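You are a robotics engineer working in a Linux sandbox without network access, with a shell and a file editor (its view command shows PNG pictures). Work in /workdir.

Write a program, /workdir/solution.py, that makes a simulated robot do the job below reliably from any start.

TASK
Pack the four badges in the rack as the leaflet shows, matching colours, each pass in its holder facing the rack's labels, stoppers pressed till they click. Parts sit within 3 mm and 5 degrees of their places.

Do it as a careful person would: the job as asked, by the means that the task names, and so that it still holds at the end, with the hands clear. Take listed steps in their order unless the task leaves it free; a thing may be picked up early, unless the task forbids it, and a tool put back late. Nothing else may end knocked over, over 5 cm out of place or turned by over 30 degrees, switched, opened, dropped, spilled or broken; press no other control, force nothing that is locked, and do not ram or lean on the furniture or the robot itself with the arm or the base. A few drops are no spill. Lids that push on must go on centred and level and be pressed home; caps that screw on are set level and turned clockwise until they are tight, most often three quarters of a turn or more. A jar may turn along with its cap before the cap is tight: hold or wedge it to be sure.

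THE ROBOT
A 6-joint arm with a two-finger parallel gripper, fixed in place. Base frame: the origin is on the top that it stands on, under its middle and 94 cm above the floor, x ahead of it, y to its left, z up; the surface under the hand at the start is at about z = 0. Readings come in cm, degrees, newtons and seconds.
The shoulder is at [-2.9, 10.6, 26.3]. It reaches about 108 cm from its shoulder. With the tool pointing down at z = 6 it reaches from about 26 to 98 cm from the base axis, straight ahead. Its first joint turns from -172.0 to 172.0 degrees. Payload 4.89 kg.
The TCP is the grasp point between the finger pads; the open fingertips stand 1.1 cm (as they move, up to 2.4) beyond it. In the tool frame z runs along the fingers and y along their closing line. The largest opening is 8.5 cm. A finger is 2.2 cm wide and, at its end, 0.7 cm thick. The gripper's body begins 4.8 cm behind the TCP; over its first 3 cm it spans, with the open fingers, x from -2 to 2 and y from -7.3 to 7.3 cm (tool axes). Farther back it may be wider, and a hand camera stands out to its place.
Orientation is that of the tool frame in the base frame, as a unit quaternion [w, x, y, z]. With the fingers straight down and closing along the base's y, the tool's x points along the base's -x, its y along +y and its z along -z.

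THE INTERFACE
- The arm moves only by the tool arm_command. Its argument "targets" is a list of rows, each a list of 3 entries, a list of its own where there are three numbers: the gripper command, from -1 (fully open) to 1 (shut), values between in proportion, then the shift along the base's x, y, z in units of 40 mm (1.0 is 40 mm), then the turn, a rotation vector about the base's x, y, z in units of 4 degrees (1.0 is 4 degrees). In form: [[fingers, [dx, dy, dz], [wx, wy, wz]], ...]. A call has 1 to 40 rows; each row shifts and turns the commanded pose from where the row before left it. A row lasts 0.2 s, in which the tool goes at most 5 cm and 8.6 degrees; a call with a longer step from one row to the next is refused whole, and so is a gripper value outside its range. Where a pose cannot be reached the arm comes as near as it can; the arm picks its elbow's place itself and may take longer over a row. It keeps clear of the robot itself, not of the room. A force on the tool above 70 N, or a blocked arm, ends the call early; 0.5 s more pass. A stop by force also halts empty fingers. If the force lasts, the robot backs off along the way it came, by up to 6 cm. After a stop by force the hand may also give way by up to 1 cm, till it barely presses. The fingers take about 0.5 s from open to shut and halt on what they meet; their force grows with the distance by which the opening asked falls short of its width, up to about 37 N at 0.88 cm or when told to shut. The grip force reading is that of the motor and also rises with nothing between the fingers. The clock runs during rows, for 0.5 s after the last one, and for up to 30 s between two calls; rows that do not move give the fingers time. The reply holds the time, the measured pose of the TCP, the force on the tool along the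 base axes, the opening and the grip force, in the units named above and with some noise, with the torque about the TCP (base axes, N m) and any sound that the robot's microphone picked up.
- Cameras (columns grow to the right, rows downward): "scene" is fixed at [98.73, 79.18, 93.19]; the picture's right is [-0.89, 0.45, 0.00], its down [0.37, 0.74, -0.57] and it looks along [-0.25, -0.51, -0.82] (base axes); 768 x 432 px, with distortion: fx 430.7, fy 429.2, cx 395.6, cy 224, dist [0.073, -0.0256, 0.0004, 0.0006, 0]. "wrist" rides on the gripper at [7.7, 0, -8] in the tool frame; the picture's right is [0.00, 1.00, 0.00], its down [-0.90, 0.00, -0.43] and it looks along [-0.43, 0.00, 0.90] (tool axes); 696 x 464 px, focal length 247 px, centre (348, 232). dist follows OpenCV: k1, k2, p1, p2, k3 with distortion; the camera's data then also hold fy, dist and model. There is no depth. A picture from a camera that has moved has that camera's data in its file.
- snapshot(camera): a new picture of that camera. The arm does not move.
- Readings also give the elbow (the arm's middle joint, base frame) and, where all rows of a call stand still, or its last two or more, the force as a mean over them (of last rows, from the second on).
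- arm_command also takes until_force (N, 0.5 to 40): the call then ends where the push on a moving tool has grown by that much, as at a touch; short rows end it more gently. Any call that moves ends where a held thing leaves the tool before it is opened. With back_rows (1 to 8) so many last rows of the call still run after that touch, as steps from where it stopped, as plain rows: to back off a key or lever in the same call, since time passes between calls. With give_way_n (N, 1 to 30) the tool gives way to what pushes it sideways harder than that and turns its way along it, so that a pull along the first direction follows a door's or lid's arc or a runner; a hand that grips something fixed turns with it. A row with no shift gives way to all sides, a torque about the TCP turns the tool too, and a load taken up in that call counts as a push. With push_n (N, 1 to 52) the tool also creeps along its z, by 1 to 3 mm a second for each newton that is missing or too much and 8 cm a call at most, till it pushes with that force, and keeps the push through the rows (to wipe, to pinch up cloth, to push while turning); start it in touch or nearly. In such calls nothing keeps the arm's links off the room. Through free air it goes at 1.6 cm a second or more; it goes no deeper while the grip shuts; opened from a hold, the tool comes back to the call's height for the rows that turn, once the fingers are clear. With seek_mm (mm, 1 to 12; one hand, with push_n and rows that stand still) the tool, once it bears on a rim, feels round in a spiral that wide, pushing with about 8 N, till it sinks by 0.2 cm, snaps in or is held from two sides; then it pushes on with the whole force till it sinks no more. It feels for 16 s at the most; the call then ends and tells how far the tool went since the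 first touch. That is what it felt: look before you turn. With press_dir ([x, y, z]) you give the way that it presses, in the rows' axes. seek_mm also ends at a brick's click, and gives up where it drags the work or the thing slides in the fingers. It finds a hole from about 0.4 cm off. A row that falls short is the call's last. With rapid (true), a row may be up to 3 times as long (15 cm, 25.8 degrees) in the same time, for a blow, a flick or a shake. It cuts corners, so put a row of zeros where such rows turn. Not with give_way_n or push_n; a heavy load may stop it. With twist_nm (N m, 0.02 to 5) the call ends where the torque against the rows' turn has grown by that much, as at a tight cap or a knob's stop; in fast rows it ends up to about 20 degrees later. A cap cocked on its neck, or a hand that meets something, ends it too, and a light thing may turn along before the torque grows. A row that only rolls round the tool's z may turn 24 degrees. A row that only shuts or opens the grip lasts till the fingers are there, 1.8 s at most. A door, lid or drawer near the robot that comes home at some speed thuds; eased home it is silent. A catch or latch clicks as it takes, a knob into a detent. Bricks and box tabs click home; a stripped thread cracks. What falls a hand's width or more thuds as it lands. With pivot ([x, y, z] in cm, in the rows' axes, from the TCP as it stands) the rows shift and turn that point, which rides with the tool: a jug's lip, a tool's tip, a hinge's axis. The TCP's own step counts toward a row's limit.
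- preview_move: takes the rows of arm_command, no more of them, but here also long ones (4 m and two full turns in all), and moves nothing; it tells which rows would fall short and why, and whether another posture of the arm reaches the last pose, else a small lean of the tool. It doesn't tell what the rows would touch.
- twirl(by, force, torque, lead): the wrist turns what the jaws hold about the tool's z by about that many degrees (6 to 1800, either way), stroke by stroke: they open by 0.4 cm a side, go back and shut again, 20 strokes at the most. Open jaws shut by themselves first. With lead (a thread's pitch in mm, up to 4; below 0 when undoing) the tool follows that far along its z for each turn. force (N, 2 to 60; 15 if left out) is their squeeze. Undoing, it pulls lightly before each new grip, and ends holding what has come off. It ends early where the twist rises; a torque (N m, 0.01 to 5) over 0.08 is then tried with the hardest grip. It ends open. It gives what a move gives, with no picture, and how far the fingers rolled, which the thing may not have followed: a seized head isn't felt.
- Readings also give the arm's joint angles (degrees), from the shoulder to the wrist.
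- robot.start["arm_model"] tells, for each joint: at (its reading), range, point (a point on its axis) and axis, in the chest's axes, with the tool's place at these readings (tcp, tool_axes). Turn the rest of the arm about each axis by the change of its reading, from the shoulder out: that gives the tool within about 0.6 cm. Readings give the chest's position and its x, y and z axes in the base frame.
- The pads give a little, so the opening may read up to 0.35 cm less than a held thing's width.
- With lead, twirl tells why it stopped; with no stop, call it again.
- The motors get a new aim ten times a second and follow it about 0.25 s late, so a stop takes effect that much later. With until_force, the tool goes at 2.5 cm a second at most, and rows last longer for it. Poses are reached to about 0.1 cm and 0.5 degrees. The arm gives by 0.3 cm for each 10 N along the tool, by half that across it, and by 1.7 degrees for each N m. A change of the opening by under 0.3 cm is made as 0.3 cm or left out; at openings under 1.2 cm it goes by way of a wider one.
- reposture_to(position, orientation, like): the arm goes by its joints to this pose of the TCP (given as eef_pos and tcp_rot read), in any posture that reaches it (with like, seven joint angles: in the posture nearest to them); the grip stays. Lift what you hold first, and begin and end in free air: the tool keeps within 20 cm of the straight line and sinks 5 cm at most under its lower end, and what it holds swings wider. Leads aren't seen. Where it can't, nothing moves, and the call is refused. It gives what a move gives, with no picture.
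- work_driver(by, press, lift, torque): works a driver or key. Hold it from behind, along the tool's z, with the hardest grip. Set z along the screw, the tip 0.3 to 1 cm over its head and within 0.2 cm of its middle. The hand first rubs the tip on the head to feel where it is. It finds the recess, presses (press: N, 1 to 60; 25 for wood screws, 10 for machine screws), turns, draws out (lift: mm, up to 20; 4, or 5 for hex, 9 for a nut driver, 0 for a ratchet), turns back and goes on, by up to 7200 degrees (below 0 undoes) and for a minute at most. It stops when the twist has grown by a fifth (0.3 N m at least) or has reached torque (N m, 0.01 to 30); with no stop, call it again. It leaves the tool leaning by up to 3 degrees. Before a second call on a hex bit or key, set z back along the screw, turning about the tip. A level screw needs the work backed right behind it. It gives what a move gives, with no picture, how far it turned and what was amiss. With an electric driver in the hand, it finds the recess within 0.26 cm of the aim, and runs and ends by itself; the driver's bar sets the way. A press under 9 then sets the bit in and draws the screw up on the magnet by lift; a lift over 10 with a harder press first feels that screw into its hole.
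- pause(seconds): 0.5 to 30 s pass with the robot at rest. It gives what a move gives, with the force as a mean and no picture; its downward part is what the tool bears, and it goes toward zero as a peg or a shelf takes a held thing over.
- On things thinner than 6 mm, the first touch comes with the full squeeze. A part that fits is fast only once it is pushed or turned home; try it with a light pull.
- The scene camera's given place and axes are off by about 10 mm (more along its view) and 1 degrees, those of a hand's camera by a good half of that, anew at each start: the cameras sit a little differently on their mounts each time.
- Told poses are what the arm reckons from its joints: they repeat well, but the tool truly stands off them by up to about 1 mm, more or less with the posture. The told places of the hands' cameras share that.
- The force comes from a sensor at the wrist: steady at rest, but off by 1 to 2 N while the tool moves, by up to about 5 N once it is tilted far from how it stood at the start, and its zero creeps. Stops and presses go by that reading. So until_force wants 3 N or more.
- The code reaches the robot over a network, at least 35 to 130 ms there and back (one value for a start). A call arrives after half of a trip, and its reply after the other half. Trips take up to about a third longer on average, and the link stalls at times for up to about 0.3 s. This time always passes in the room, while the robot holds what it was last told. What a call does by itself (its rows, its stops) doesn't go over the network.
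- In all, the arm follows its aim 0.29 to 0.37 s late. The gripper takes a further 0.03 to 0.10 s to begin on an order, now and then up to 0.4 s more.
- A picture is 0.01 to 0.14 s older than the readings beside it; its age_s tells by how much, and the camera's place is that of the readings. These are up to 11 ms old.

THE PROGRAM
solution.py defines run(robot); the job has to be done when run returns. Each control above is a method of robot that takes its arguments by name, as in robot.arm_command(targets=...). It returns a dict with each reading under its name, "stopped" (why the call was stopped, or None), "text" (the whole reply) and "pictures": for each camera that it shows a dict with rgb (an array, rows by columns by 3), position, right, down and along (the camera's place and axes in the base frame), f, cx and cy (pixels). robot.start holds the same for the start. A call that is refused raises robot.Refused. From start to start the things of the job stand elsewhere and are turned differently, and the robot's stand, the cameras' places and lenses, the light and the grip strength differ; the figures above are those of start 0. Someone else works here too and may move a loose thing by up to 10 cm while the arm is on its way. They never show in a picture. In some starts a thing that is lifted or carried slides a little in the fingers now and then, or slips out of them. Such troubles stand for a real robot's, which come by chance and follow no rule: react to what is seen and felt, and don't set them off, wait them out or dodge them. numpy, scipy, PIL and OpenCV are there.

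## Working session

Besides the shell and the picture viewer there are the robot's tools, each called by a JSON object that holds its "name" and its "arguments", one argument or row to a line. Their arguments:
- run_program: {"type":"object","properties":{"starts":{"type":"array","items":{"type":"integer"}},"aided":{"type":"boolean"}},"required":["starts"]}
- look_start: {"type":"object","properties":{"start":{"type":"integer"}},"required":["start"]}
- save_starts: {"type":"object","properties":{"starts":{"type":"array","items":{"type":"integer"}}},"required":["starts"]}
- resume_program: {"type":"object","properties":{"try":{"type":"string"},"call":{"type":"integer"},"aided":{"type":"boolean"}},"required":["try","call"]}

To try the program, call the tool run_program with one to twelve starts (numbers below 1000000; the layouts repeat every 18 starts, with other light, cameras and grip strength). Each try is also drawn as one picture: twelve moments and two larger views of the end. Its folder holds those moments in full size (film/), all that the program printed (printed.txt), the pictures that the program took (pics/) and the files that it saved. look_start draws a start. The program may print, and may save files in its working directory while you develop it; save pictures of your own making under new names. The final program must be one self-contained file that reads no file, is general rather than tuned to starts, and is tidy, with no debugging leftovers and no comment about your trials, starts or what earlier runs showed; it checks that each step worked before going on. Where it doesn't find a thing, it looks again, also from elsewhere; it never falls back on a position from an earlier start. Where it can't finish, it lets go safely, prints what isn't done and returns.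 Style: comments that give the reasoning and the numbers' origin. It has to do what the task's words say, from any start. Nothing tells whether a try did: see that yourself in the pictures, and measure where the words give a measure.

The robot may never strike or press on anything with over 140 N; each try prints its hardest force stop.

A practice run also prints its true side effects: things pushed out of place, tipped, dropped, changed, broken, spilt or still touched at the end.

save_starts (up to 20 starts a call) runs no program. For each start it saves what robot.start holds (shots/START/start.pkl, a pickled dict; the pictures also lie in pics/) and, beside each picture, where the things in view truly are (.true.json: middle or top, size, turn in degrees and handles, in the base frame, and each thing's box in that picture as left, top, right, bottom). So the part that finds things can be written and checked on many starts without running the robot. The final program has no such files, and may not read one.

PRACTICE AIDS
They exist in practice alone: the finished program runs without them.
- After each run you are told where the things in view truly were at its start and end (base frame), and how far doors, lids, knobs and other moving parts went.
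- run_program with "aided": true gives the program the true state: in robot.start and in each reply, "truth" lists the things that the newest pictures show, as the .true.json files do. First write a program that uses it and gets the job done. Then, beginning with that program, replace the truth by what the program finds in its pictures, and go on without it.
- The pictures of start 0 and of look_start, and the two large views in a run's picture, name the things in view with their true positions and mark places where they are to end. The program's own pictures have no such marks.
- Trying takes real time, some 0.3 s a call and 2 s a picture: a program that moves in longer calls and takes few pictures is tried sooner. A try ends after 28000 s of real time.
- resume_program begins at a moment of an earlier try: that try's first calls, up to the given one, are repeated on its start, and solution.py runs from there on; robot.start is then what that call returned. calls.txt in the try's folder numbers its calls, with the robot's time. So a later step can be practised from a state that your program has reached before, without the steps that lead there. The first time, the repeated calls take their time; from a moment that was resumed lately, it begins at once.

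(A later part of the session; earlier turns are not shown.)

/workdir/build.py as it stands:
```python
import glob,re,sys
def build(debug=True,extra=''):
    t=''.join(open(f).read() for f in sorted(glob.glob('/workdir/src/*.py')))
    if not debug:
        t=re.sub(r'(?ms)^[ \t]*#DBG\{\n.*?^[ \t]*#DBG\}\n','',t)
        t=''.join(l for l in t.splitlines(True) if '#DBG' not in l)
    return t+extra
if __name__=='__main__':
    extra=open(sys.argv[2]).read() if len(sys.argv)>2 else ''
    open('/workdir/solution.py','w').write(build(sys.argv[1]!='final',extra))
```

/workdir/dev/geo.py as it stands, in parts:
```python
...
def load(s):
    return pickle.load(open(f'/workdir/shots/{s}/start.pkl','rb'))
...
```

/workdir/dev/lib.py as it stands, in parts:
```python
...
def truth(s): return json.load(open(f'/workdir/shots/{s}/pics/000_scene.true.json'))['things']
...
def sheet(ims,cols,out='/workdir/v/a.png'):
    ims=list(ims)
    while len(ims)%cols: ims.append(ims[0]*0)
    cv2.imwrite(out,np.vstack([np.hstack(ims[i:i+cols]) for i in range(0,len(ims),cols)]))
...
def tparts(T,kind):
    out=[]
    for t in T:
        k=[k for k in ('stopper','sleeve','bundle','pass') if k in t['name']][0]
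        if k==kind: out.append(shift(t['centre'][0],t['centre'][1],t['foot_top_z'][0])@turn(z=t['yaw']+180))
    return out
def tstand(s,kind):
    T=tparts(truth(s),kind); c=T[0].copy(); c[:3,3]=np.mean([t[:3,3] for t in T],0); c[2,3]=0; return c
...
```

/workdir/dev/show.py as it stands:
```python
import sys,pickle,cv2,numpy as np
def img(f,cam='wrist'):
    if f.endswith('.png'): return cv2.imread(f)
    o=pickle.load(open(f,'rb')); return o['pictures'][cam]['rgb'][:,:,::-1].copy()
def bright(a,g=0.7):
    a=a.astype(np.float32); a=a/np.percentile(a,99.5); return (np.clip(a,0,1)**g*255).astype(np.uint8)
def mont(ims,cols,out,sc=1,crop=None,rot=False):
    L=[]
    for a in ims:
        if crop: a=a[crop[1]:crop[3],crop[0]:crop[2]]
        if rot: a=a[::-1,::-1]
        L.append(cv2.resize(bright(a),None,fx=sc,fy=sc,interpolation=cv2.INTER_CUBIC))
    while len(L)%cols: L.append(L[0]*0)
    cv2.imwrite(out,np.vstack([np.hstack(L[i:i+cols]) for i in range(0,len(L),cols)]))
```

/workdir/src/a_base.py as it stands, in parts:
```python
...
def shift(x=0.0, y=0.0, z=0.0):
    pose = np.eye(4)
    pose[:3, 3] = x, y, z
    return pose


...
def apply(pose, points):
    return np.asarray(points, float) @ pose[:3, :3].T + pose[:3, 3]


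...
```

```bash
cd /workdir; cat src/e_arm.py src/f_kit.py
```

```text
# --------------------------------------------------------------------------------- moving

def perch(tool, height):
    """The joints for this tool pose raised to a height, and drawn in if that is out of reach."""
    inward = np.r_[SHOULDER[:2] - tool[:2, 3], 0]
    for share in (0, 0.03, 0.06, 0.1, 0.15, 0.2, 0.3, -0.2, -0.5):
        joints = inverse(shift(*inward * share) @ raised(tool, max(height - tool[2, 3], 0)))
        if joints is not None:
            return joints
    return None


def glide(start, goal):
    """Joint angles from start to goal, so close together that each step fits in one row."""
    probes = [forward(q)[0] for q in np.linspace(start, goal, 7)]
    rows = 6 * max(max(np.divide(gap(a, b), (4.0, 7.5))) for a, b in zip(probes, probes[1:]))
    return list(np.linspace(start, goal, 2 + int(rows))[1:])


class Arm:
    """The robot's moves and pictures, and its newest readings."""

    def __init__(self, robot):
        self.robot, self.reply, self.mount = robot, robot.start, Mount(robot.start)
        self.fingers = -1.0
        self.load = ()                  # points of what it carries, in the tool frame

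    @property
    def pose(self):
        w, x, y, z = self.reply["tcp_rot"]
        return pose_of(self.reply["eef_pos"], Rotation.from_quat([x, y, z, w]).as_matrix().T)

    @property
    def joints(self):
        return np.delete(self.reply["joint angles"], 2)     # the third reading is a dummy

    @property
    def opening(self):
        return self.reply["width"]

    def follow(self, poses, rest=1, **options):
        """One row to each pose and some at rest.  Returns whether nothing stopped the arm."""
        steps = [step_between(a, b) for a, b in zip([self.pose, *poses], poses)]
        rows = [[self.fingers, (move / 4).tolist(), (spin / 4).tolist()] for move, spin in steps]
        rows += [[self.fingers, [0, 0, 0], [0, 0, 0]]] * rest
        for first in range(0, len(rows), 40):
            self.reply = self.robot.arm_command(targets=rows[first:first + 40], **options)
            log('cmd', len(rows), options, self.reply)  #DBG
            if self.reply["stopped"]:
                return False
        return True

    def straight(self, target, step=2.0, **options):
        start = self.pose
        rows = 1 + int(max(np.divide(gap(start, target), (step, 3 * step))))
        return self.follow([between(start, target, (k + 1) / rows) for k in range(rows)], **options)

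    def route(self, target, room):
        """Joint angles to the target: the direct way if it is clear, else over the top of things."""
        opening, load = np.ceil(self.opening * 2) / 2, self.load
        start, goal = self.joints, inverse(target)
        if goal is None:
            return None
        # The lagging arm cuts corners, so the way keeps 2 cm clear unless its ends have less.
        spare = min(2.0, *(room.clearance(q, opening, load) - 0.2 for q in (start, goal)))
        for height in (0, 22, 30, 38, 46, 56):
            stops = [start, *([perch(self.pose, height), perch(target, height)] if height else []), goal]
            if all(q is not None for q in stops):
                way = [q for a, b in zip(stops, stops[1:]) for q in glide(a, b)]
                halves = [(a + b) / 2 for a, b in zip([start, *way], way)]
                if all(room.clearance(q, opening, load) > spare for q in way + halves):
                    return way
        return None

    def travel(self, target, room):
        way = self.route(target, room)
        if way is None:
            raise Trouble("no clear way for the arm")
        if not self.follow([forward(q)[0] for q in way[:-1]] + [target], rest=2):
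            raise Trouble(f"stopped on the way: {self.reply['stopped']}")

    def grip(self, opening):
        self.fingers = float(np.clip(1 - opening / 4.25, -1, 1))
        self.follow([], rest=2)

    def look(self):
        shot = self.robot.snapshot(camera="wrist")  #DBG
        return keep(View(shot["pictures"]["wrist"], self.opening, self.mount), shot)  #DBG
        return View(self.robot.snapshot(camera="wrist")["pictures"]["wrist"], self.opening, self.mount)

# ------------------------------------------------------------------------- finding the kit

# log(red / green), log(blue / green) and log lightness against the table, as the wrist camera shows them.
COLOURS = {"orange": (0.55, -0.8, -0.95), "black": (0.12, -0.15, -1.35),
           "blue": (-0.25, 0.35, -0.95), "green": (-0.25, -0.4, -1.0)}
# For each coloured kind: the patch that shows its colour; two patches that differ on one face
# only; and that face (a pass's front has a white field, a holder's back a clip).
MARKS = {PASS: (patch(2.0, 0.1, 7.2, 8.1), patch(2.0, 0.1, 7.2, 8.1), patch(2.0, 0.1, 5.0, 6.0), 1),
         BUNDLE: (patch(2.8, 0.6, 3.2, 4.8), patch(0.7, 0.3, 6.2, 7.0), patch(0.3, 0.2, 6.6, 7.4) + (2.1, 0, 0), -1)}
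FOUND = 0.4                             # the least support of a true fit


def hue(tints):
    """One colour from several views of a patch, in the terms of COLOURS."""
    red, green, blue = np.average([t[2] for t in tints], 0, [t[1] for t in tints])
    return np.array([red - green, blue - green, (red + green + blue) / 3])


def name_colours(hues, names):
    """Gives each hue another of the names."""
    cost = [[np.sum((h - COLOURS[name]) ** 2) for name in names] for h in hues]
    return [names[k] for k in linear_sum_assignment(cost)[1]]


class Stand:
    """A stand, and the parts still in it as {slot: (colour, turn of the part's front)}."""

    def __init__(self, kind, pose):
        self.kind, self.pose = kind, pose
        self.parts = {slot: (None, 0) for slot in kind.slots}
        self.home = None                # where it stood before it was pulled nearer

    def part(self, slot):
        return self.pose @ shift(*slot, 1.0) @ turn(z=self.parts[slot][1])


class Kit:
    """What is known of the things on the table, and the looks that find it out."""

    def __init__(self, arm):
        self.arm, self.rack, self.leaflet = arm, None, None
        self.stands, self.stoppers = {}, []
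        self.labels = []                # each pocket's colour
        self.packed = [0] * 4           # how many of the four steps are done at each pocket

    def things(self, *without, slim=False):
        """All known things but the named ones, as (pose, blocks); slim keeps to what blocks the sight."""
        things = {}
        if self.rack is not None:
            things["rack"] = self.rack, RACK.blocks if slim else [RACK.blocks[0], block(0, 0, 20.5, 1.75, 0, 4)]
            for k, x in enumerate(POCKET_X):
                if self.packed[k] > slim:
                    size = (3.5, 0.1, 1.5, 11.9) if slim else (4.2, 1.05, 0, RIM + 1.2 * (self.packed[k] > 3))
                    things[k] = self.rack, [block(x, 0, *size)]
        if self.leaflet is not None:
            things["board"] = self.leaflet @ LEAFLET_LEAN, [block(0, -0.2, 21.8, 0.4, 0, 30.2)]
            things["prop"] = self.leaflet, [block(0, -10, 15, 10, 0, 1), block(0, -13, 11, 6, 0, 9)]
        for kind, stand in self.stands.items():
            things[kind] = stand.pose, kind.stand.blocks if slim else [block(0, 0, *kind.base, 0, kind.top)]
            half_x, half_y, height = kind.size
            for slot in stand.parts:
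                if not (slim and kind is SLEEVE):
                    things[kind, slot] = stand.part(slot), [block(0, 0, half_x, 0.06 if slim else half_y + 0.4, 0, height)]
        for k, pose in enumerate(self.stoppers):
            things["stopper", k] = pose, [block(0, 0, 4.2, 1.05, 0, 1.7)]
        return [thing for name, thing in things.items() if name not in without]

    def room(self, *without):
        return Room(self.things(*without))

    def hiders(self, *without):
        return self.things(*without, slim=True)

    def on_table(self, points):
        """Whether the points lie among the things, and so on the table, whose edges are not known."""
        corners = [apply(pose, corners_of(*b)) for pose, blocks in self.things("board") for b in blocks]
        hull = cv2.convexHull(np.vstack(corners + [np.zeros((1, 3))])[:, :2].astype(np.float32))
        return all(cv2.pointPolygonTest(hull, p[:2].tolist(), True) > -0.5 for p in points)

    def look_at(self, point, yaw, distance, tilt=0):
        """A view of the point with the camera looking along yaw, as a list; empty if the arm can't get it."""
        room = self.room()
        outward = np.r_[point[:2] - SHOULDER[:2], 0]
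        axis = cross(outward, UP) / np.linalg.norm(outward)
        for lean, extra in itertools.product((0, 12, -15, 24, -30, 36, 48, 60), (0, 8)):
            tool = (shift(*point) @ turn(*axis * lean) @ turn(z=yaw) @ turn(y=-tilt)
                    @ shift(z=distance + extra) @ DOWN)
            if tool[2, 3] > 17 and room.admits([tool], 8.5, 2) and self.arm.route(tool, room):
                self.arm.travel(tool, room)
                return [self.arm.look()]
        return []

    def sweep(self, radius, height, azimuths):
        """Views along an arc high over the table, with the pictures' long side pointing outward."""
        views = []
        for azimuth in sorted(azimuths, reverse=bool(self.arm.pose[1, 3] > 0)):
            self.arm.travel(flat(*SHOULDER[:2], azimuth) @ shift(radius, 0, height) @ turn(z=-90) @ DOWN, self.room())
            views.append(self.arm.look())
        return views

    def roll_views(self, point, height):
        """Four views from one place over the point.  Only the last joint turns, so that the arm's
        own error, which changes with its posture, is the same in all of them."""
        room, joints = self.room(), None
        outward = np.degrees(np.arctan2(point[1], point[0] - SHOULDER[0]))
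        rolls = np.array([-135, -45, 45, 135]) * (1 if self.arm.joints[5] < 0 else -1)
        for level in range(height, 45, 3):
            joints = perch(flat(*point[:2], outward) @ DOWN, level)
            tools = [forward([*joints[:5], roll])[0] for roll in rolls] if joints is not None else []
            if tools and all(room.admits([tool], 8.5, 2) for tool in tools):
                return [self.arm.travel(tool, room) or self.arm.look() for tool in tools]
        return []

    def explore(self):
        """Finds the rack, calibrates the camera on it, and finds everything else."""
        arm = self.arm
        # Nothing is known yet, so the hand goes straight up and stays above the leaflet, 26 cm high.
        arm.straight(raised(arm.pose, max(45 - arm.pose[2, 3], 0)), step=4)
        _TAG[0] = 'survey'  #DBG
        views = self.sweep(52, 58, range(-90, 91, 30))
        rack = rough_rack(views)
        if rack is None:
            views += self.sweep(66, 45, range(-125, 126, 25))
            rack = rough_rack(views)
        if rack is None:
            raise Trouble("the rack was not found")
        _TAG[0] = 'high'  #DBG
        high = self.roll_views(rack[:3, 3], 32)
        views += high
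        fit = calibrate(views, rack, 4)
        self.rack = fit.pose
        log('high calibration', xyy(self.rack), fit.support, arm.mount.true[:3, 3])  #DBG
        self.read_labels(views)
        self.find_leaflet(views)
        for kind in (SLEEVE, BUNDLE, PASS):
            self.find_stand(kind, views, self.rack, 60)
        # The inserts need the camera right to 0.05 cm at close range, so it is calibrated again there.
        _TAG[0] = 'low'  #DBG
        ends = sorted((apply(self.rack, (x, 0, 0)) for x in (-7, 7)), key=np.linalg.norm)
        low = self.roll_views(ends[0], 17)
        fit = Fit(low + high, RACK, self.rack, CALIBRATION, (4, 3, 2, 2), self.hiders("rack"))
        log('low calibration', xyy(fit.pose), fit.support, arm.mount.true[:3, 3])  #DBG
        if fit.support < FOUND:
            raise Trouble("the camera could not be calibrated")
        self.rack = fit.pose
        views += low
        self.find_leaflet(views)
        self.stoppers = self.spot_stoppers(views, self.rack, 65)
        for pose in self.stoppers: tcheck('stopper', 'stopper', pose, 1.7)  #DBG

    def read_labels(self, views):
        """Turns the rack's frame so that y points to the labels, and reads their colours."""
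        hiders, sides = self.hiders(), []
        for rack in (self.rack, self.rack @ turn(z=180)):
            tints = [tint(views, rack @ shift(x), filled([block(0, 2.55, 3.6, 0.3, 1.25, 1.25)], 0.3), UP, hiders)
                     + tint(views, rack @ shift(x), patch(3.6, 1.8, 1.9, 3.4), (0, 1, 0), hiders) for x in POCKET_X]
            seen = [hue(t) for t in tints if t]
            sides.append((np.std(seen, 0).sum() if len(seen) > 1 else 0, rack, seen))
        spread, self.rack, seen = max(sides, key=lambda side: side[0])
        log('labels', [round(float(s[0]), 2) for s in sides], np.array(seen))  #DBG
        if spread < 0.4 or len(seen) < 4:   # plain wood spreads by 0.15, the labels by about 1
            if len(views) > 30:
                raise Trouble("the rack's labels were not found")
            return self.read_labels(views + [view for yaw in (-90, 90) for x in (-10, 10) for view in self.look_at(
                apply(self.rack, (x, 0, 0)), yaw_of(self.rack) + yaw, 36)])
        self.labels = name_colours(seen, list(COLOURS))

    def find_leaflet(self, views):
        """The leaflet stands behind the rack, and is found only so that the arm keeps off it."""
        for centre, radius, yaws in ((apply(self.rack, (0, -32, 0)), 22, yaw_of(self.rack) + np.arange(-27, 28, 1.5)),
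                                     (self.rack[:3, 3], 70, np.arange(0, 360, 2))):
            fits = [Fit(views, LEAFLET, pose, (2, 2, 0, 0, 0, 3), (6, 4, 3, 2),
                        [(pose @ LEAFLET_LEAN, [block(0, -0.3, 20, 0.2, 1, 29)])])
                    for _, pose in search(views, LEAFLET, centre, radius, yaws, 5, cell=0.5)]
            best = max(fits, key=lambda fit: fit.support)
            log('leaflet', xyy(inv(self.rack) @ best.pose), [round(float(f.support), 2) for f in fits])  #DBG
            if best.support > 0.25:
                self.leaflet = best.pose
                return
        raise Trouble("the leaflet, which the arm has to keep off, was not found")

    def find_stand(self, kind, views, near, radius):
        """The likeliest place of a stand where no other wooden thing is known to be."""
        others = Room([(self.rack, [block(0, 0, 21.2, 3.2, 0, 4)])] + [
            (s.pose, [block(0, 0, *k.base, 0, 4)]) for k, s in self.stands.items() if k is not kind])
        for score, pose in search(views, kind.stand, near[:2, 3], radius, range(0, 180, 4), 60, 0.5, wooden=True):
            if score > 0.3 and others.distance(apply(pose, kind.stand.points) * (1, 1, 0) + 2 * UP).min() > -1:
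                log('stand', kind.name, xyy(pose), score)  #DBG
                stand = self.stands.setdefault(kind, Stand(kind, pose))
                stand.pose = pose if (inv(stand.pose) @ pose)[0, 0] > 0 else pose @ turn(z=180)
                return stand
        raise Trouble(f"the stand of the {kind.name}s was not found")

    def study(self, kind):
        """Looks at a stand from both sides for its exact place and its parts' colours and fronts."""
        stand = self.stands[kind]
        _TAG[0] = 'study ' + kind.name  #DBG
        views = []
        for yaw in sorted((-90, 90), key=lambda y: gap(self.arm.pose, stand.pose @ turn(z=y) @ DOWN)[1]):
            views += self.look_at(apply(stand.pose, (0, 0, 4)), yaw_of(stand.pose) + yaw, 26, 12)
        self.find_stand(kind, views, stand.pose, 14)
        fits = []
        for _, pose in search(views, kind.stand, stand.pose[:2, 3], 2.5, yaw_of(stand.pose) + np.arange(-4, 5),
                              3, 0.15, wooden=True, apart=0.6):
            stand.pose = pose
            fits.append(Fit(views, kind.stand, pose, hiders=self.hiders(kind)))
        best = max(fits, key=lambda fit: fit.support)
        stand.pose = best.pose
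        log('studied', kind.name, xyy(best.pose), [round(float(f.support), 2) for f in fits])  #DBG
        if kind in MARKS:
            self.read_parts(stand, views)
        for slot in stand.parts: tcheck(str(stand.parts[slot]), kind.name, stand.part(slot), kind.size[2])  #DBG

    def read_parts(self, stand, views):
        coloured, mark, plain, marked_face = MARKS[stand.kind]
        hiders, hues, votes = self.hiders(), [], []
        for slot in stand.parts:
            tints, vote = [], []
            for front in (1, -1):
                face = stand.pose @ shift(*slot, 1.0) @ turn(z=90 - 90 * front)
                tints += tint(views, face, coloured, (0, 1, 0), hiders)
                for view in views:
                    a, b = (tint([view], face, points, (0, 1, 0), hiders) for points in (mark, plain))
                    if a and b:         # the mark differs by over 0.5, a plain face by under 0.15
                        contrast = np.linalg.norm(a[0][2] - b[0][2])
                        log('  mark', slot, front, contrast)  #DBG
                        vote.append(np.clip(contrast / 0.3 - 1, -1, 1) * front * marked_face)
            if not tints:
                raise Trouble(f"a {stand.kind.name}'s colour could not be seen")
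            hues.append(hue(tints))
            votes.append(sum(vote))
        wanted = [c for c, done in zip(self.labels, self.packed) if done == STEPS.index(stand.kind)]
        log('hues', np.array(hues), 'votes', np.array(votes))  #DBG
        for slot, colour, vote in zip(list(stand.parts), name_colours(hues, wanted), votes):
            # A part whose own faces tell little is taken to face as the others in its stand do.
            stand.parts[slot] = colour, 0 if vote + 0.2 * sum(votes) > 0 else 180

    def spot_stoppers(self, views, near, radius):
        """The stoppers that lie within the radius, the surest first."""
        hiders, taken = self.hiders(*(("stopper", k) for k in range(4))), self.room(*(("stopper", k) for k in range(4)))
        top = filled([block(0, 0, 3.6, 0.6, 1.7, 1.7)], 0.6)
        found = []
        for score, pose in search(views, STOPPER, near[:2, 3], radius, range(0, 180, 5), 14, 0.35, hiders=hiders):
            fit = Fit(views, STOPPER, pose, reaches=(3, 2, 2), hiders=hiders)
            tints = tint(views, fit.pose, top, UP, hiders)
            log('  stopper?', xyy(fit.pose), score, fit.support, hue(tints) if tints else None)  #DBG
            # A stopper's top is at least as light as the table, and lies inside no other thing.
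            if (score > 0.55 and fit.support > FOUND and tints and np.abs(hue(tints)[:2]).max() < 0.15
                    and hue(tints)[2] > -0.12 and taken.distance(apply(fit.pose, top)).min() > 0):
                found.append((score + fit.support, fit.pose))
        stoppers = []
        for _, pose in sorted(found, key=lambda f: -f[0]):
            if all(gap(pose, other)[0] > 4.5 or abs(apply(inv(other), pose[:3, 3])[1]) > 2 for other in stoppers):
                stoppers.append(pose)
        return stoppers[:sum(done < 4 for done in self.packed)]


STEPS = [SLEEVE, BUNDLE, PASS]
```

```bash
cd /workdir; cat src/g_pack.py; cat dev/lib.py dev/sim.py
```

```text
# -------------------------------------------------------------------------------- packing

CARRY = RIM + 2.5                       # a carried part's foot passes this high over the rack
# Where to try next, in cm along and across the pocket, when a part lands on a rim.
FEEL = [(0, 0), (0.3, 0), (-0.3, 0), (0, 0.2), (0, -0.2), (0.6, 0), (-0.6, 0), (1.0, 0), (-1.0, 0)]


class Packer:
    def __init__(self, robot):
        self.arm = Arm(robot)
        self.kit = Kit(self.arm)
        self.grasp = None               # the tool's pose in the frame of the thing that it holds

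    def pocket(self, k, turned):
        return self.kit.rack @ shift(POCKET_X[k]) @ turn(z=turned)

    def plan(self, pose, hold, name, pockets, turns, most):
        """(grasp, pocket, turn) with the least lean that serves both to take a part and to put it in."""
        room, rack_room = self.kit.room(name), self.kit.room(name, *pockets)
        lift = max(hold.top + 2, 6)
        low = 1.2 if hold is SLEEVE.hold else RIM + hold.depth - hold.top
        for pair in itertools.batched(grasps(hold, most), 2):
            options = []
            for grasp in pair:
                if room.admits([raised(pose @ grasp, z) for z in (0, 2, 4, lift)], hold.opening):
                    roll = inverse(pose @ grasp)[5]
                    for k, turned in itertools.product(pockets, turns):
                        tools = [self.pocket(k, turned) @ shift(z=z) @ grasp for z in (low, CARRY)]
                        if self.kit.room(name, k).admits(tools, hold.opening):
                            way = abs(self.arm.joints[5] - roll) + abs(roll - inverse(tools[0])[5])
                            options.append((-gap(tools[0], shift(*SHOULDER))[0] // 3, way, (grasp, k, turned)))
            if options:
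                return min(options, key=lambda option: option[:2])[2]
        return None

    def hover(self, pose, grasp, hold):
        """Brings the open hand just over a grasp and takes a picture there."""
        self.arm.grip(hold.opening)
        self.arm.travel(raised(pose @ grasp, hold.depth + 3), self.kit.room())
        return self.arm.look()

    def take(self, pose, grasp, hold, slack=0.12):
        """Goes down on a thing and grips it; gives it up again if the width isn't right."""
        arm, tool = self.arm, pose @ grasp
        arm.straight(raised(tool, hold.depth + 0.8))
        arrived = arm.straight(tool, step=0.3, until_force=5)
        if arrived:
            arm.grip(0)
        if not arrived or abs(arm.opening - hold.width) > min(slack, hold.width * 0.6):
            felt = f"the grip read {arm.opening} cm" if arrived else "the fingers landed on something"
            self.let_go(hold)
            raise Trouble(felt)
        # The pads line the thing up between them; in their plane it stays as it stood.
        move, spin = step_between(np.eye(4), inv(tool) @ arm.pose)
        self.grasp = grasp @ shift(move[0], 0, move[2]) @ turn(y=spin[1])

    def lift(self, size):
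        arm = self.arm
        arm.load = apply(inv(self.grasp), filled([block(0, 0, size[0], size[1], 0, size[2])], 2.5))
        if not arm.straight(raised(arm.pose, max(size[2] + 2, 6)), step=1.5):
            raise Trouble(f"stopped while lifting: {arm.reply['stopped']}")

    def let_go(self, hold):
        self.arm.grip(hold.opening if hold.width > 1 else 1.6)
        self.arm.load, self.grasp = (), None
        self.arm.straight(raised(self.arm.pose, hold.depth + 3))

    def bring(self, k, turned, kind, height):
        """Carries the held part over its pocket, and measures the pocket's place from there."""
        _TAG[0] = 'over pocket ' + kind  #DBG
        self.arm.travel(self.pocket(k, turned) @ shift(z=CARRY) @ self.grasp, self.kit.room())
        view = self.arm.look()
        tcheck('carried', kind, self.arm.pose @ inv(self.grasp), height)  #DBG
        fit = Fit([view], RACK, self.kit.rack, hiders=self.kit.hiders("rack"))
        log('rack', xyy(inv(self.kit.rack) @ fit.pose), fit.support)  #DBG
        if fit.support < FOUND:
            raise Trouble("the rack is not where it was")
        self.kit.rack = fit.pose
        return self.pocket(k, turned)

    def put(self, place, x, y, z, step=1.5, **options):
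        """Moves the held part's foot to this spot in the place's frame; returns the height it got to."""
        self.arm.straight(place @ shift(x, y, z) @ self.grasp, step, **options)
        log('   foot', (x, y, z), apply(inv(place) @ self.arm.pose @ inv(self.grasp), (0, 0, 0)))  #DBG
        return (self.arm.pose @ inv(self.grasp))[2, 3]

    def enter(self, place, y, rim, depth):
        """Lowers the held part past a rim, feeling round if it lands on it; returns the x that worked."""
        for dx, dy in FEEL:
            self.put(place, dx, y + dy, rim + 0.7)
            if self.put(place, dx, y + dy, rim - depth, 0.15, until_force=4) < rim - depth + 0.15:
                return dx
            self.put(place, dx, y + dy, rim + 0.7)
        raise Trouble("the part would not go in")

    def insert_sleeve(self, place):
        x = self.enter(place, 0, 4.0, 1.0)
        if self.put(place, x / 2, 0, 0.8, 0.2, until_force=6) > 2.0:
            raise Trouble("the sleeve stuck above its pocket's floor")

    def insert_bundle(self, place):
        # The gripped plate lies 0.1 behind the bundle's middle.
        x = self.enter(place, -0.1, RIM, 1.0)
        foot = RIM + 0.25 + BUNDLE.hold.depth - BUNDLE.hold.top
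        if self.put(place, x, -0.1, foot, 0.4, until_force=5) > foot + 0.3:
            raise Trouble("the bundle stuck in its sleeve")

    def insert_pass(self, place):
        """The holder's slot is 0.18 wide and the holder has 0.25 of play, so the slot can't be aimed
        at.  The pass goes down in front of the holder's plate, backs up to it and follows it in."""
        self.enter(place, 0.45, RIM, 2.0)
        for x in (0, 0.25, -0.25, 0.5, -0.5, 0.8, -0.8):
            self.put(place, x, 0.3, 10.6, 0.5)
            self.put(place, x, -0.18, 10.6, 0.2)
            if self.put(place, x, -0.18, 8.6, 0.12, until_force=3.5) < 8.8:
                break
            self.put(place, x, -0.18, 10.6, 0.5)
        else:
            raise Trouble("the pass did not find its holder's slot")
        foot = RIM + 0.25 + PASS.hold.depth - PASS.hold.top
        self.put(place, x, 0.05, 8.3, 0.2, until_force=3.5)
        if self.put(place, x, 0.05, foot, 0.25, until_force=3.5) > foot + 0.3:
            raise Trouble("the pass stuck in its holder")

    def insert_stopper(self, place):
        """Returns whether it clicked; that takes about 20 N."""
        self.enter(place, 0, RIM, 0.3)
        self.arm.straight(raised(self.arm.pose, -2.0), 0.12, until_force=28)
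        return bool(self.arm.reply.get("heard"))

    def pack_from(self, kind):
        """Takes one more part from its stand to the rack."""
        kit, stand = self.kit, self.kit.stands[kind]
        open_pockets = [k for k in range(4) if kit.packed[k] == STEPS.index(kind)]

        def plan(slot, most):
            pockets = [k for k in open_pockets if stand.parts[slot][0] in (None, kit.labels[k])]
            return self.plan(stand.part(slot), kind.hold, (kind, slot), pockets, (0, 180) if kind is SLEEVE else (0,), most)

        slots = sorted(stand.parts, key=lambda slot: gap(stand.part(slot), shift(*SHOULDER))[0])
        slot, chosen = next(((slot, found) for slot in slots if (found := plan(slot, 30))), (None, None))
        if not chosen:
            if self.pull_nearer(stand, lambda: all(plan(slot, 20) for slot in slots)):
                return
            slot, chosen = next(((slot, found) for slot in slots if (found := plan(slot, 55))), (None, None))
        if not chosen:
            raise Trouble(f"no {kind.name} is within reach")
        grasp, k, turned = chosen
        log('== take', kind.name, slot, stand.parts[slot], 'pocket', k, 'lean', np.degrees(np.arccos(-grasp[2, 2])))  #DBG
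        self.check_stand(stand, self.hover(stand.part(slot), grasp, kind.hold))
        tcheck('to take', kind.name, stand.part(slot), kind.size[2])  #DBG
        self.take(stand.part(slot), grasp, kind.hold)
        _TAG[0] = 'gripped ' + kind.name; self.arm.look(); tcheck('gripped', kind.name, self.arm.pose @ inv(self.grasp), kind.size[2])  #DBG
        del stand.parts[slot]
        self.lift(kind.size)
        place = self.bring(k, turned, kind.name, kind.size[2])
        {SLEEVE: self.insert_sleeve, BUNDLE: self.insert_bundle, PASS: self.insert_pass}[kind](place)
        self.let_go(kind.hold)
        _TAG[0] = 'placed ' + kind.name; self.arm.look(); tcheck('placed', kind.name, place @ shift(z={SLEEVE: 1.2, BUNDLE: 1.5, PASS: 1.9}[kind]), kind.size[2])  #DBG
        kit.packed[k] += 1

    def check_stand(self, stand, view):
        fit = Fit([view], stand.kind.stand, stand.pose, hiders=self.kit.hiders(stand.kind))
        log('stand check', xyy(inv(stand.pose) @ fit.pose), fit.support)  #DBG
        if fit.support < FOUND:
            raise Trouble(f"the stand of the {stand.kind.name}s is not where it was")
        stand.pose = fit.pose

    def pull_nearer(self, stand, good):
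        """Slides a stand the shortest free way to where good() holds.  Returns whether it did."""
        start = stand.pose
        inward = np.degrees(np.arctan2(*(SHOULDER - start[:3, 3])[1::-1]))
        moves = itertools.product(range(2, 19, 2), range(-60, 61, 20), range(-45, 46, 15))
        for length, bearing, spin in sorted(moves, key=lambda m: m[0] + abs(m[1]) / 60 + abs(m[2]) / 8):
            goal = shift(*apply(turn(z=inward + bearing), (length, 0, 0))) @ start @ turn(z=spin)
            if self.slides_freely(stand, goal):
                stand.pose = goal
                fine = good()
                stand.pose = start
                if fine and self.slide(stand, goal):
                    stand.home = start if stand.home is None else stand.home
                    return True
        return False

    def slides_freely(self, stand, goal):
        kind = stand.kind
        room = self.kit.room(kind, *((kind, slot) for slot in stand.parts))
        rim = filled([block(0, 0, *kind.base, 1.5, 1.5)], 1.5)
        gaps = [room.distance(apply(between(stand.pose, goal, t), rim)).min() for t in np.linspace(0, 1, 9)]
        return min(gaps) > min(1.0, gaps[0] - 0.1) and self.kit.on_table(apply(goal, corners_of(*kind.stand.blocks[0])))

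    def slide(self, stand, goal):
        """Slides a stand by an empty slot's wall.  Returns False if there is no such grip."""
        kind, start = stand.kind, stand.pose
        rooms = []
        for stand.pose in (goal, between(start, goal, 0.5), start):
            rooms.append((stand.pose, self.kit.room(kind)))
        for grasp, (x, y) in itertools.product(grasps(kind.handle, 50), set(kind.slots) - set(stand.parts)):
            grasp = shift(x, y + np.sign(y) * kind.handle_offset) @ grasp
            if (all(room.admits([pose @ grasp, raised(pose @ grasp, 4.5)], kind.handle.opening) for pose, room in rooms)
                    and abs(inverse(start @ grasp)[5] - inverse(goal @ grasp)[5]) < 120):
                break
        else:
            return False
        log('== slide', kind.name, xyy(inv(start) @ goal), (x, y), 'lean', np.degrees(np.arccos(-grasp[2, 2])))  #DBG
        self.check_stand(stand, self.hover(start, grasp, kind.handle))
        self.take(stand.pose, grasp, kind.handle, slack=0.3)
        rows = 1 + int(max(np.divide(gap(stand.pose, goal), (0.5, 2))))
        self.arm.follow([between(stand.pose, goal, (k + 1) / rows) @ self.grasp for k in range(rows)], until_force=12)
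        reached = self.arm.pose @ inv(self.grasp)
        stand.pose = flat(*reached[:2, 3], yaw_of(reached))
        self.arm.grip(kind.handle.opening)
        self.let_go(kind.handle)
        return True

    def pack_stopper(self):
        kit, hold = self.kit, STOPPER_HOLD
        pockets = [k for k in range(4) if kit.packed[k] == 3]
        if not kit.stoppers:
            raise Trouble("no stopper is in sight")
        plans = [(n, self.plan(pose, hold, ("stopper", n), pockets, (0, 180), 25)) for n, pose in enumerate(kit.stoppers)]
        n, chosen = next((plan for plan in plans if plan[1]), (0, None))
        if not chosen:
            return self.fetch_stopper(n, pockets)
        grasp, k, turned = chosen
        log('== take stopper', xyy(kit.stoppers[n]), 'pocket', k, 'lean', np.degrees(np.arccos(-grasp[2, 2])))  #DBG
        self.take_stopper(n, grasp, 0.12)
        place = self.bring(k, turned, "stopper", 1.7)
        clicked = self.insert_stopper(place)
        self.let_go(hold)
        _TAG[0] = 'placed stopper'; self.arm.look(); tcheck(f'placed {clicked}', 'stopper', place @ shift(z=12.2), 1.7)  #DBG
        kit.packed[k] += 1

    def take_stopper(self, n, grasp, slack, opening=STOPPER_HOLD.opening):
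        kit, hold = self.kit, STOPPER_HOLD._replace(opening=opening)
        pose = kit.stoppers[n]
        view, hiders = self.hover(pose, grasp, hold), kit.hiders(("stopper", n))
        (_, guess), = search([view], STOPPER, pose[:2, 3], 1.5, yaw_of(pose) + np.arange(-12, 13, 2), 1, 0.12, hiders=hiders)
        fit = Fit([view], STOPPER, guess, hiders=hiders)
        log('stopper check', xyy(inv(pose) @ fit.pose), fit.support)  #DBG
        if fit.support < FOUND:
            raise Trouble("the stopper is not where it was")
        kit.stoppers[n] = fit.pose
        tcheck('to take', 'stopper', fit.pose, 1.7)  #DBG
        self.take(fit.pose, grasp, hold, slack)
        _TAG[0] = 'gripped stopper'; self.arm.look(); tcheck('gripped', 'stopper', self.arm.pose @ inv(self.grasp), 1.7)  #DBG
        del kit.stoppers[n]
        self.lift((4.2, 1.05, 1.7))

    def fetch_stopper(self, n, pockets):
        """Takes a stopper that lies far off or hemmed in by any grip, and lays it where a good one fits."""
        kit, pose, name = self.kit, self.kit.stoppers[n], ("stopper", n)
        room, best = kit.room(name), (0.2, None, None)
        for x, skew in itertools.product((0, -3, 3), (0, -20, 20, -40, 40)):
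            opening = 4.0 + abs(skew) / 13
            for grasp in grasps(STOPPER_HOLD, 55):
                grasp = shift(x) @ turn(z=skew) @ grasp
                if room.admits([pose @ grasp, raised(pose @ grasp, 6)], opening, best[0]):
                    merit = min(room.clearance(inverse(pose @ grasp), opening), 0.75)
                    merit -= abs(skew) / 400 + abs(x) / 40 + (1 + grasp[2, 2]) / 3
                    best = max(best, (merit, grasp, opening), key=lambda b: b[0])
        _, grasp, opening = best
        if grasp is None:
            raise Trouble("a stopper lies out of reach")
        spots = [apply(kit.rack, (x, y, 0)) for x in range(-40, 41, 4) for y in range(-40, 21, 4)]
        for spot, yaw in itertools.product(sorted(spots, key=lambda s: np.linalg.norm(s - pose[:3, 3])), range(0, 360, 45)):
            goal = flat(*spot[:2], yaw_of(pose) + yaw)
            around = apply(goal, filled([block(0, 0, 6, 4, 3, 3)], 2))
            if (room.distance(around).min() > 2.9 and kit.on_table(around)
                    and room.admits([goal @ grasp, raised(goal @ grasp, 6)], opening, 0.5)
                    and room.admits([raised(goal, z) @ next(grasps(STOPPER_HOLD, 0)) for z in (1.5, 12)], 8.5, 1.5)):
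                break
        else:
            raise Trouble("there is no free place to lay a stopper")
        log('== fetch stopper', xyy(pose), 'to', xyy(goal), xyy(grasp), 'lean', np.degrees(np.arccos(-grasp[2, 2])))  #DBG
        self.take_stopper(n, grasp, 1.2, opening)
        self.arm.travel(raised(goal @ self.grasp, 5), kit.room())
        self.put(goal, 0, 0, -0.2, 0.3, until_force=4)
        self.let_go(STOPPER_HOLD._replace(opening=opening))
        kit.stoppers.append(goal)
        kit.stoppers[-1:] = kit.spot_stoppers(kit.look_at(goal[:3, 3], yaw_of(goal) + 90, 24), goal, 6)[:1]

    def run(self):
        kit = self.kit
        kit.explore()
        for step, kind in enumerate(STEPS):
            kit.study(kind)
            while min(kit.packed) == step:
                self.pack_from(kind)
            stand = kit.stands[kind]
            if stand.home is not None:
                self.slide(stand, stand.home)
        while min(kit.packed) == 3:
            self.pack_stopper()
        self.arm.straight(raised(self.arm.pose, 8))


def run(robot):
    try:
        Packer(robot).run()
    except Trouble as trouble:
        log('TROUBLE', trouble)  #DBG
        print("Not done:", trouble)
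    log('cpu', time.process_time())  #DBG
import sys,pickle,json,glob,time
sys.path.insert(0,'/workdir'); sys.path.insert(0,'/workdir/dev')
import build
exec(compile(build.build(),'sol','exec'))
from show import bright,mont,img
np.set_printoptions(precision=2,suppress=True,linewidth=200)
def start(s): return pickle.load(open(f'/workdir/shots/{s}/start.pkl','rb'))
def truth(s): return json.load(open(f'/workdir/shots/{s}/pics/000_scene.true.json'))['things']
def ldv(f,m,w=None):
    o=pickle.load(open(f,'rb')); return View(o['pictures']['wrist'],o.get('width',8.5) if w is None else w,m)
def draw(v,items,sc=2,crop=None,hiders=(),mask=False):
    im=cv2.resize(bright(v.rgb[:,:,::-1]),None,fx=sc,fy=sc,interpolation=cv2.INTER_CUBIC)
    for shape,pose in items:
        P=apply(pose,shape.points); P=P[v.shows(P,[(pose,shape.blocks),*hiders])]
        for q in (v.project(P)+0.5)*sc-0.5: cv2.circle(im,(int(round(q[0]*16)),int(round(q[1]*16))),14,(255,0,255),-1,cv2.LINE_AA,4)
    if mask:
        c,_=cv2.findContours(cv2.resize(v.free,None,fx=sc,fy=sc,interpolation=0),cv2.RETR_LIST,cv2.CHAIN_APPROX_SIMPLE); cv2.drawContours(im,c,-1,(0,255,0),1)
    if crop: im=im[int(crop[1]*sc):int(crop[3]*sc),int(crop[0]*sc):int(crop[2]*sc)]
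    return im
def sheet(ims,cols,out='/workdir/v/a.png'):
    ims=list(ims)
    while len(ims)%cols: ims.append(ims[0]*0)
    cv2.imwrite(out,np.vstack([np.hstack(ims[i:i+cols]) for i in range(0,len(ims),cols)]))
def xyy(T): return np.array([T[0,3],T[1,3],yaw_of(T)])
def mount4():
    m=Mount(start(4)); _a=np.radians(25.45)
    m.true=m.told@turn(-0.259,0.655,0.139); m.true[:3,3]+=[-0.517,-0.179,-0.78]; m.margin=4; return m
def lv(f,m):
    o=pickle.load(open(f,'rb')); p=dict(o['picture']); p['rgb']=cv2.imdecode(p['rgb'],1)
    v=View(p,o['width'],m); v.truth=o['truth']; v.tag=o['tag']; v.saved=o['mount']; return v
def views(d,m): return [lv(f,m) for f in sorted(glob.glob(f'/workdir/{d}/v[0-9]*.pkl'))]
def dm(m): 
    e=inv(m.told)@m.true; return np.r_[e[:3,3],Rotation.from_matrix(e[:3,:3]).as_rotvec(degrees=True)]
def tparts(T,kind):
    out=[]
    for t in T:
        k=[k for k in ('stopper','sleeve','bundle','pass') if k in t['name']][0]
        if k==kind: out.append(shift(t['centre'][0],t['centre'][1],t['foot_top_z'][0])@turn(z=t['yaw']+180))
    return out
def tstand(s,kind):
    T=tparts(truth(s),kind); c=T[0].copy(); c[:3,3]=np.mean([t[:3,3] for t in T],0); c[2,3]=0; return c
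def err(a,b):
    e=xyy(inv(b)@a); e[2]=(e[2]+90)%180-90; return e
# dry run of the planning alone, with a kinematic mock robot and the true layout
from lib import *
import os; os.makedirs('/tmp/dry',exist_ok=True); C=pickle.load(open('/workdir/dev/cal2.pkl','rb')); os.chdir('/tmp/dry')
G=globals(); LINES=[]
def log(*a):
    if isinstance(a[0],str) and a[0].startswith(('==','TROUBLE')): LINES.append(' '.join(str(np.round(x,0).tolist() if isinstance(x,(np.ndarray,np.floating)) else x) for x in a))
class Mock:
    def __init__(s,n):
        s.start=start(n); s.r=dict(s.start); s.T=shift(*s.r['eef_pos'])@DOWN; s.rows=0; s.width=None
    def arm_command(s,targets,**kw):
        for g,d,w in targets:
            assert np.linalg.norm(d)*4<5 and np.linalg.norm(w)*4<8.6,(d,w)
            p=s.T[:3,3]+np.array(d)*4; s.T=turn(*np.array(w)*4)@s.T; s.T[:3,3]=p; s.rows+=1
            q=inverse(s.T); assert q is not None,s.T
        x,y,z,w=Rotation.from_matrix(s.T[:3,:3]).as_quat()
        s.r=dict(s.r,eef_pos=s.T[:3,3].tolist(),tcp_rot=[w,x,y,z],width=max((1-g)*4.25,s.width or 0),stopped=None); s.r['joint angles']=np.insert(q,2,0)
        return s.r
class FakeFit:
    def __init__(s,v,shape,pose,*a,**k): s.pose=pose; s.support=1
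Fit=FakeFit; search=lambda v,sh,c,r,yaws,*a,**k:[(1,flat(c[0],c[1],np.mean(yaws)))]
Arm.look=lambda s:None
_take=Packer.take
def take(s,pose,grasp,hold,*a,**k): s.arm.robot.width=hold.width; _take(s,pose,grasp,hold,*a,**k)
Packer.take=take
Kit.spot_stoppers=lambda s,v,near,r:[near]
for n in map(int,sys.argv[1:]) if sys.argv[1:] else range(18):
    def explore(k):
        k.arm.straight(raised(k.arm.pose,45-k.arm.pose[2,3]),step=4); k.sweep(52,58,range(-90,91,30)); a=k.roll_views(C[n][1][:3,3],32); h=k.arm.pose[2,3]
        _,k.rack,k.leaflet=C[n]; k.labels=list(COLOURS); k.stoppers=[flat(*xyy(p)) for p in tparts(truth(n),'stopper')]
        for K in STEPS: k.stands[K]=Stand(K,tstand(n,K.name))
        for K,cs in ((PASS,'black orange green blue'),(BUNDLE,'blue green orange black')): k.stands[K].parts={sl:(c,0) for sl,c in zip(K.slots,cs.split())}
        ends=sorted((apply(k.rack,(x,0,0)) for x in (-7,7)),key=np.linalg.norm); b=k.roll_views(ends[0],17)
        if len(a)+len(b)<8 or h>32.5 or k.arm.pose[2,3]>17.5: LINES.append(f'== rolls {len(a)} {h:.0f} {len(b)} {k.arm.pose[2,3]:.0f}')
    def study(k,K):
        st=k.stands[K]; v=sum((k.look_at(apply(st.pose,(0,0,4)),yaw_of(st.pose)+y,26,12) for y in (-90,90)),[])
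        if len(v)<2: LINES.append(f'== study {K.name} {len(v)}')
    Kit.explore=explore; Kit.study=study; LINES.clear(); r=Mock(n); t0=time.time(); run(r)
    print(n,r.rows,f'{time.time()-t0:.0f}s',*[l[3:] for l in LINES if not l.endswith('lean 0.0')],sep=' | ',flush=True)
```

```bash
cd /workdir/dev; python - <<'E'
t=open('sim.py').read()
t=t.replace("Arm.look=lambda s:None","import lib; lib.Fit=Fit; lib.search=search; lib.log=log; lib.tcheck=lambda *a:None\nArm.look=lambda s:None")
open('sim.py','w').write(t)
E
(timeout 550 python sim.py 0 1 2 3 4 5 6 7 8 > /tmp/s1.txt 2>&1 &) ; timeout 550 python sim.py 9 10 11 12 13 14 15 16 17 > /tmp/s2.txt 2>&1; sleep 5; cut -c1-900 /tmp/s1.txt /tmp/s2.txt | sed 's/take //g; s/pocket /p/g'
```

```text
0 | 1927 | 4s | bundle (4.8, 4.2) ('black', 0) p1 lean 5.0 | bundle (-4.8, 4.2) ('green', 0) p3 lean 20.0
Not done: no bundle is within reach
1 | 909 | 4s | bundle (4.8, -4.2) ('orange', 0) p0 lean 10.0 | bundle (-4.8, -4.2) ('blue', 0) p2 lean 25.0 | UBLE no bundle is within reach
2 | 2049 | 5s | sleeve (5.3, -3.8) (None, 0) p1 lean 15.0 | sleeve (5.3, 3.8) (None, 0) p3 lean 20.0
Not done: a stopper lies out of reach
3 | 1844 | 4s | UBLE a stopper lies out of reach
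4 | 1870 | 4s | study bundle 1 | bundle (-4.8, 4.2) ('green', 0) p3 lean 10.0 | bundle (-4.8, -4.2) ('blue', 0) p2 lean 10.0
Not done: no bundle is within reach
5 | 861 | 9s | rolls 4 35 4 17 | sleeve (-5.3, 3.8) (None, 0) p2 lean 10.0 | sleeve (5.3, 3.8) (None, 0) p3 lean 30.0 | study bundle 1 | bundle (4.8, -4.2) ('orange', 0) p0 lean 30.0 | bundle (-4.8, -4.2) ('blue', 0) p2 lean 45.0 | UBLE no bundle is within reach
Not done: no bundle is within reach
9 | 902 | 10s | sleeve (5.3, 3.8) (None, 0) p3 lean 5.0 | bundle (4.8, -4.2) ('orange', 0) p0 lean 35.0 | bundle (-4.8, -4.2) ('blue', 0) p2 lean 50.0 | UBLE no bundle is within reach
10 | 1896 | 3s | bundle (-4.8, -4.2) ('blue', 0) p2 lean 10.0 | bundle (-4.8, 4.2) ('green', 0) p3 lean 15.0
11 | 1951 | 4s | bundle (-4.8, -4.2) ('blue', 0) p2 lean 10.0 | bundle (-4.8, 4.2) ('green', 0) p3 lean 15.0
12 | 2000 | 4s | bundle (-4.8, 4.2) ('green', 0) p3 lean 20.0 | stopper [22.0, 12.0, -149.0] p1 lean 25.0
Traceback (most recent call last):
  File "/workdir/dev/sim.py", line 38, in <module>
    Kit.explore=explore; Kit.study=study; LINES.clear(); r=Mock(n); t0=time.time(); run(r)
                                                                                    ~~~^^^
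  File "sol", line 1304, in run
  File "sol", line 1299, in run
  File "sol", line 711, in straight
  File "sol", line 702, in follow
  File "/workdir/dev/sim.py", line 14, in arm_command
    q=inverse(s.T); assert q is not None,s.T
                           ^^^^^^^^^^^^^
AssertionError: [[-0.01 -1.    0.   85.87]
 [-0.98  0.01  0.17 45.06]
 [-0.17 -0.   -0.98 25.77]
 [ 0.    0.    0.    1.  ]]
```

```bash
cd /workdir/dev; cut -c1-600 /tmp/s1.txt | tail -5 | sed 's/take //g; s/pocket /p/g'; cat > top.py <<'E'
from lib import *
C=pickle.load(open('/workdir/dev/cal2.pkl','rb'))
ims=[]
for n in map(int,sys.argv[1:]):
    im=np.full((600,420,3),255,np.uint8)
    px=lambda p:np.round(np.c_[(p[:,0]+15)*3.3,(90-p[:,1])*3.3]).astype(np.int32)
    def rect(T,a,b,c): cv2.polylines(im,[px(apply(T,[(-a,-b,0),(a,-b,0),(a,b,0),(-a,b,0)]))],True,c,1,cv2.LINE_AA)
    _,rack,leaf=C[n]; rect(rack,21.2,3.2,(0,0,200)); rect(rack@shift(0,2.5),20,.3,(0,0,200)); rect(leaf@shift(0,-8),21,8,(0,150,0)); rect(shift(0,-4),15,18,(0,0,0))
    for K,c in zip(STEPS,((200,0,0),(200,0,200),(0,150,200))):
        T=tstand(n,K.name); rect(T,*K.base,c)
        for sl in K.slots: rect(T@shift(*sl),K.size[0],K.size[1],c)
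    for p in tparts(truth(n),'stopper'): rect(p,4.2,1.05,(90,90,90))
    for r in (80,90): cv2.circle(im,tuple(px(np.array([[6,0]]))[0].tolist()),int(r*3.3),(200,200,200),1)
    cv2.putText(im,str(n),(5,20),0,0.7,(0,0,0),2); ims.append(im)
sheet(ims,4)
E
python top.py 1 5 9 13 16 17 3 14
```

```text
5 | 861 | 9s | rolls 4 35 4 17 | sleeve (-5.3, 3.8) (None, 0) p2 lean 10.0 | sleeve (5.3, 3.8) (None, 0) p3 lean 30.0 | study bundle 1 | bundle (4.8, -4.2) ('orange', 0) p0 lean 30.0 | bundle (-4.8, -4.2) ('blue', 0) p2 lean 45.0 | UBLE no bundle is within reach
6 | 1922 | 4s | bundle (4.8, 4.2) ('black', 0) p1 lean 5.0 | bundle (-4.8, 4.2) ('green', 0) p3 lean 25.0
Not done: a stopper lies out of reach
7 | 1908 | 5s | sleeve (-5.3, 3.8) (None, 0) p2 lean 20.0 | sleeve (5.3, 3.8) (None, 0) p3 lean 15.0 | study bundle 1 | bundle (4.8, 4.2) ('black', 0) p1 lean 10.0 | bundle (-4.8, 4.2) ('green', 0) p3 lean 25.0 | UBLE a stopper lies out of reach
8 | 1888 | 3s | bundle (-4.8, 4.2) ('green', 0) p3 lean 10.0 | study pass 1
```

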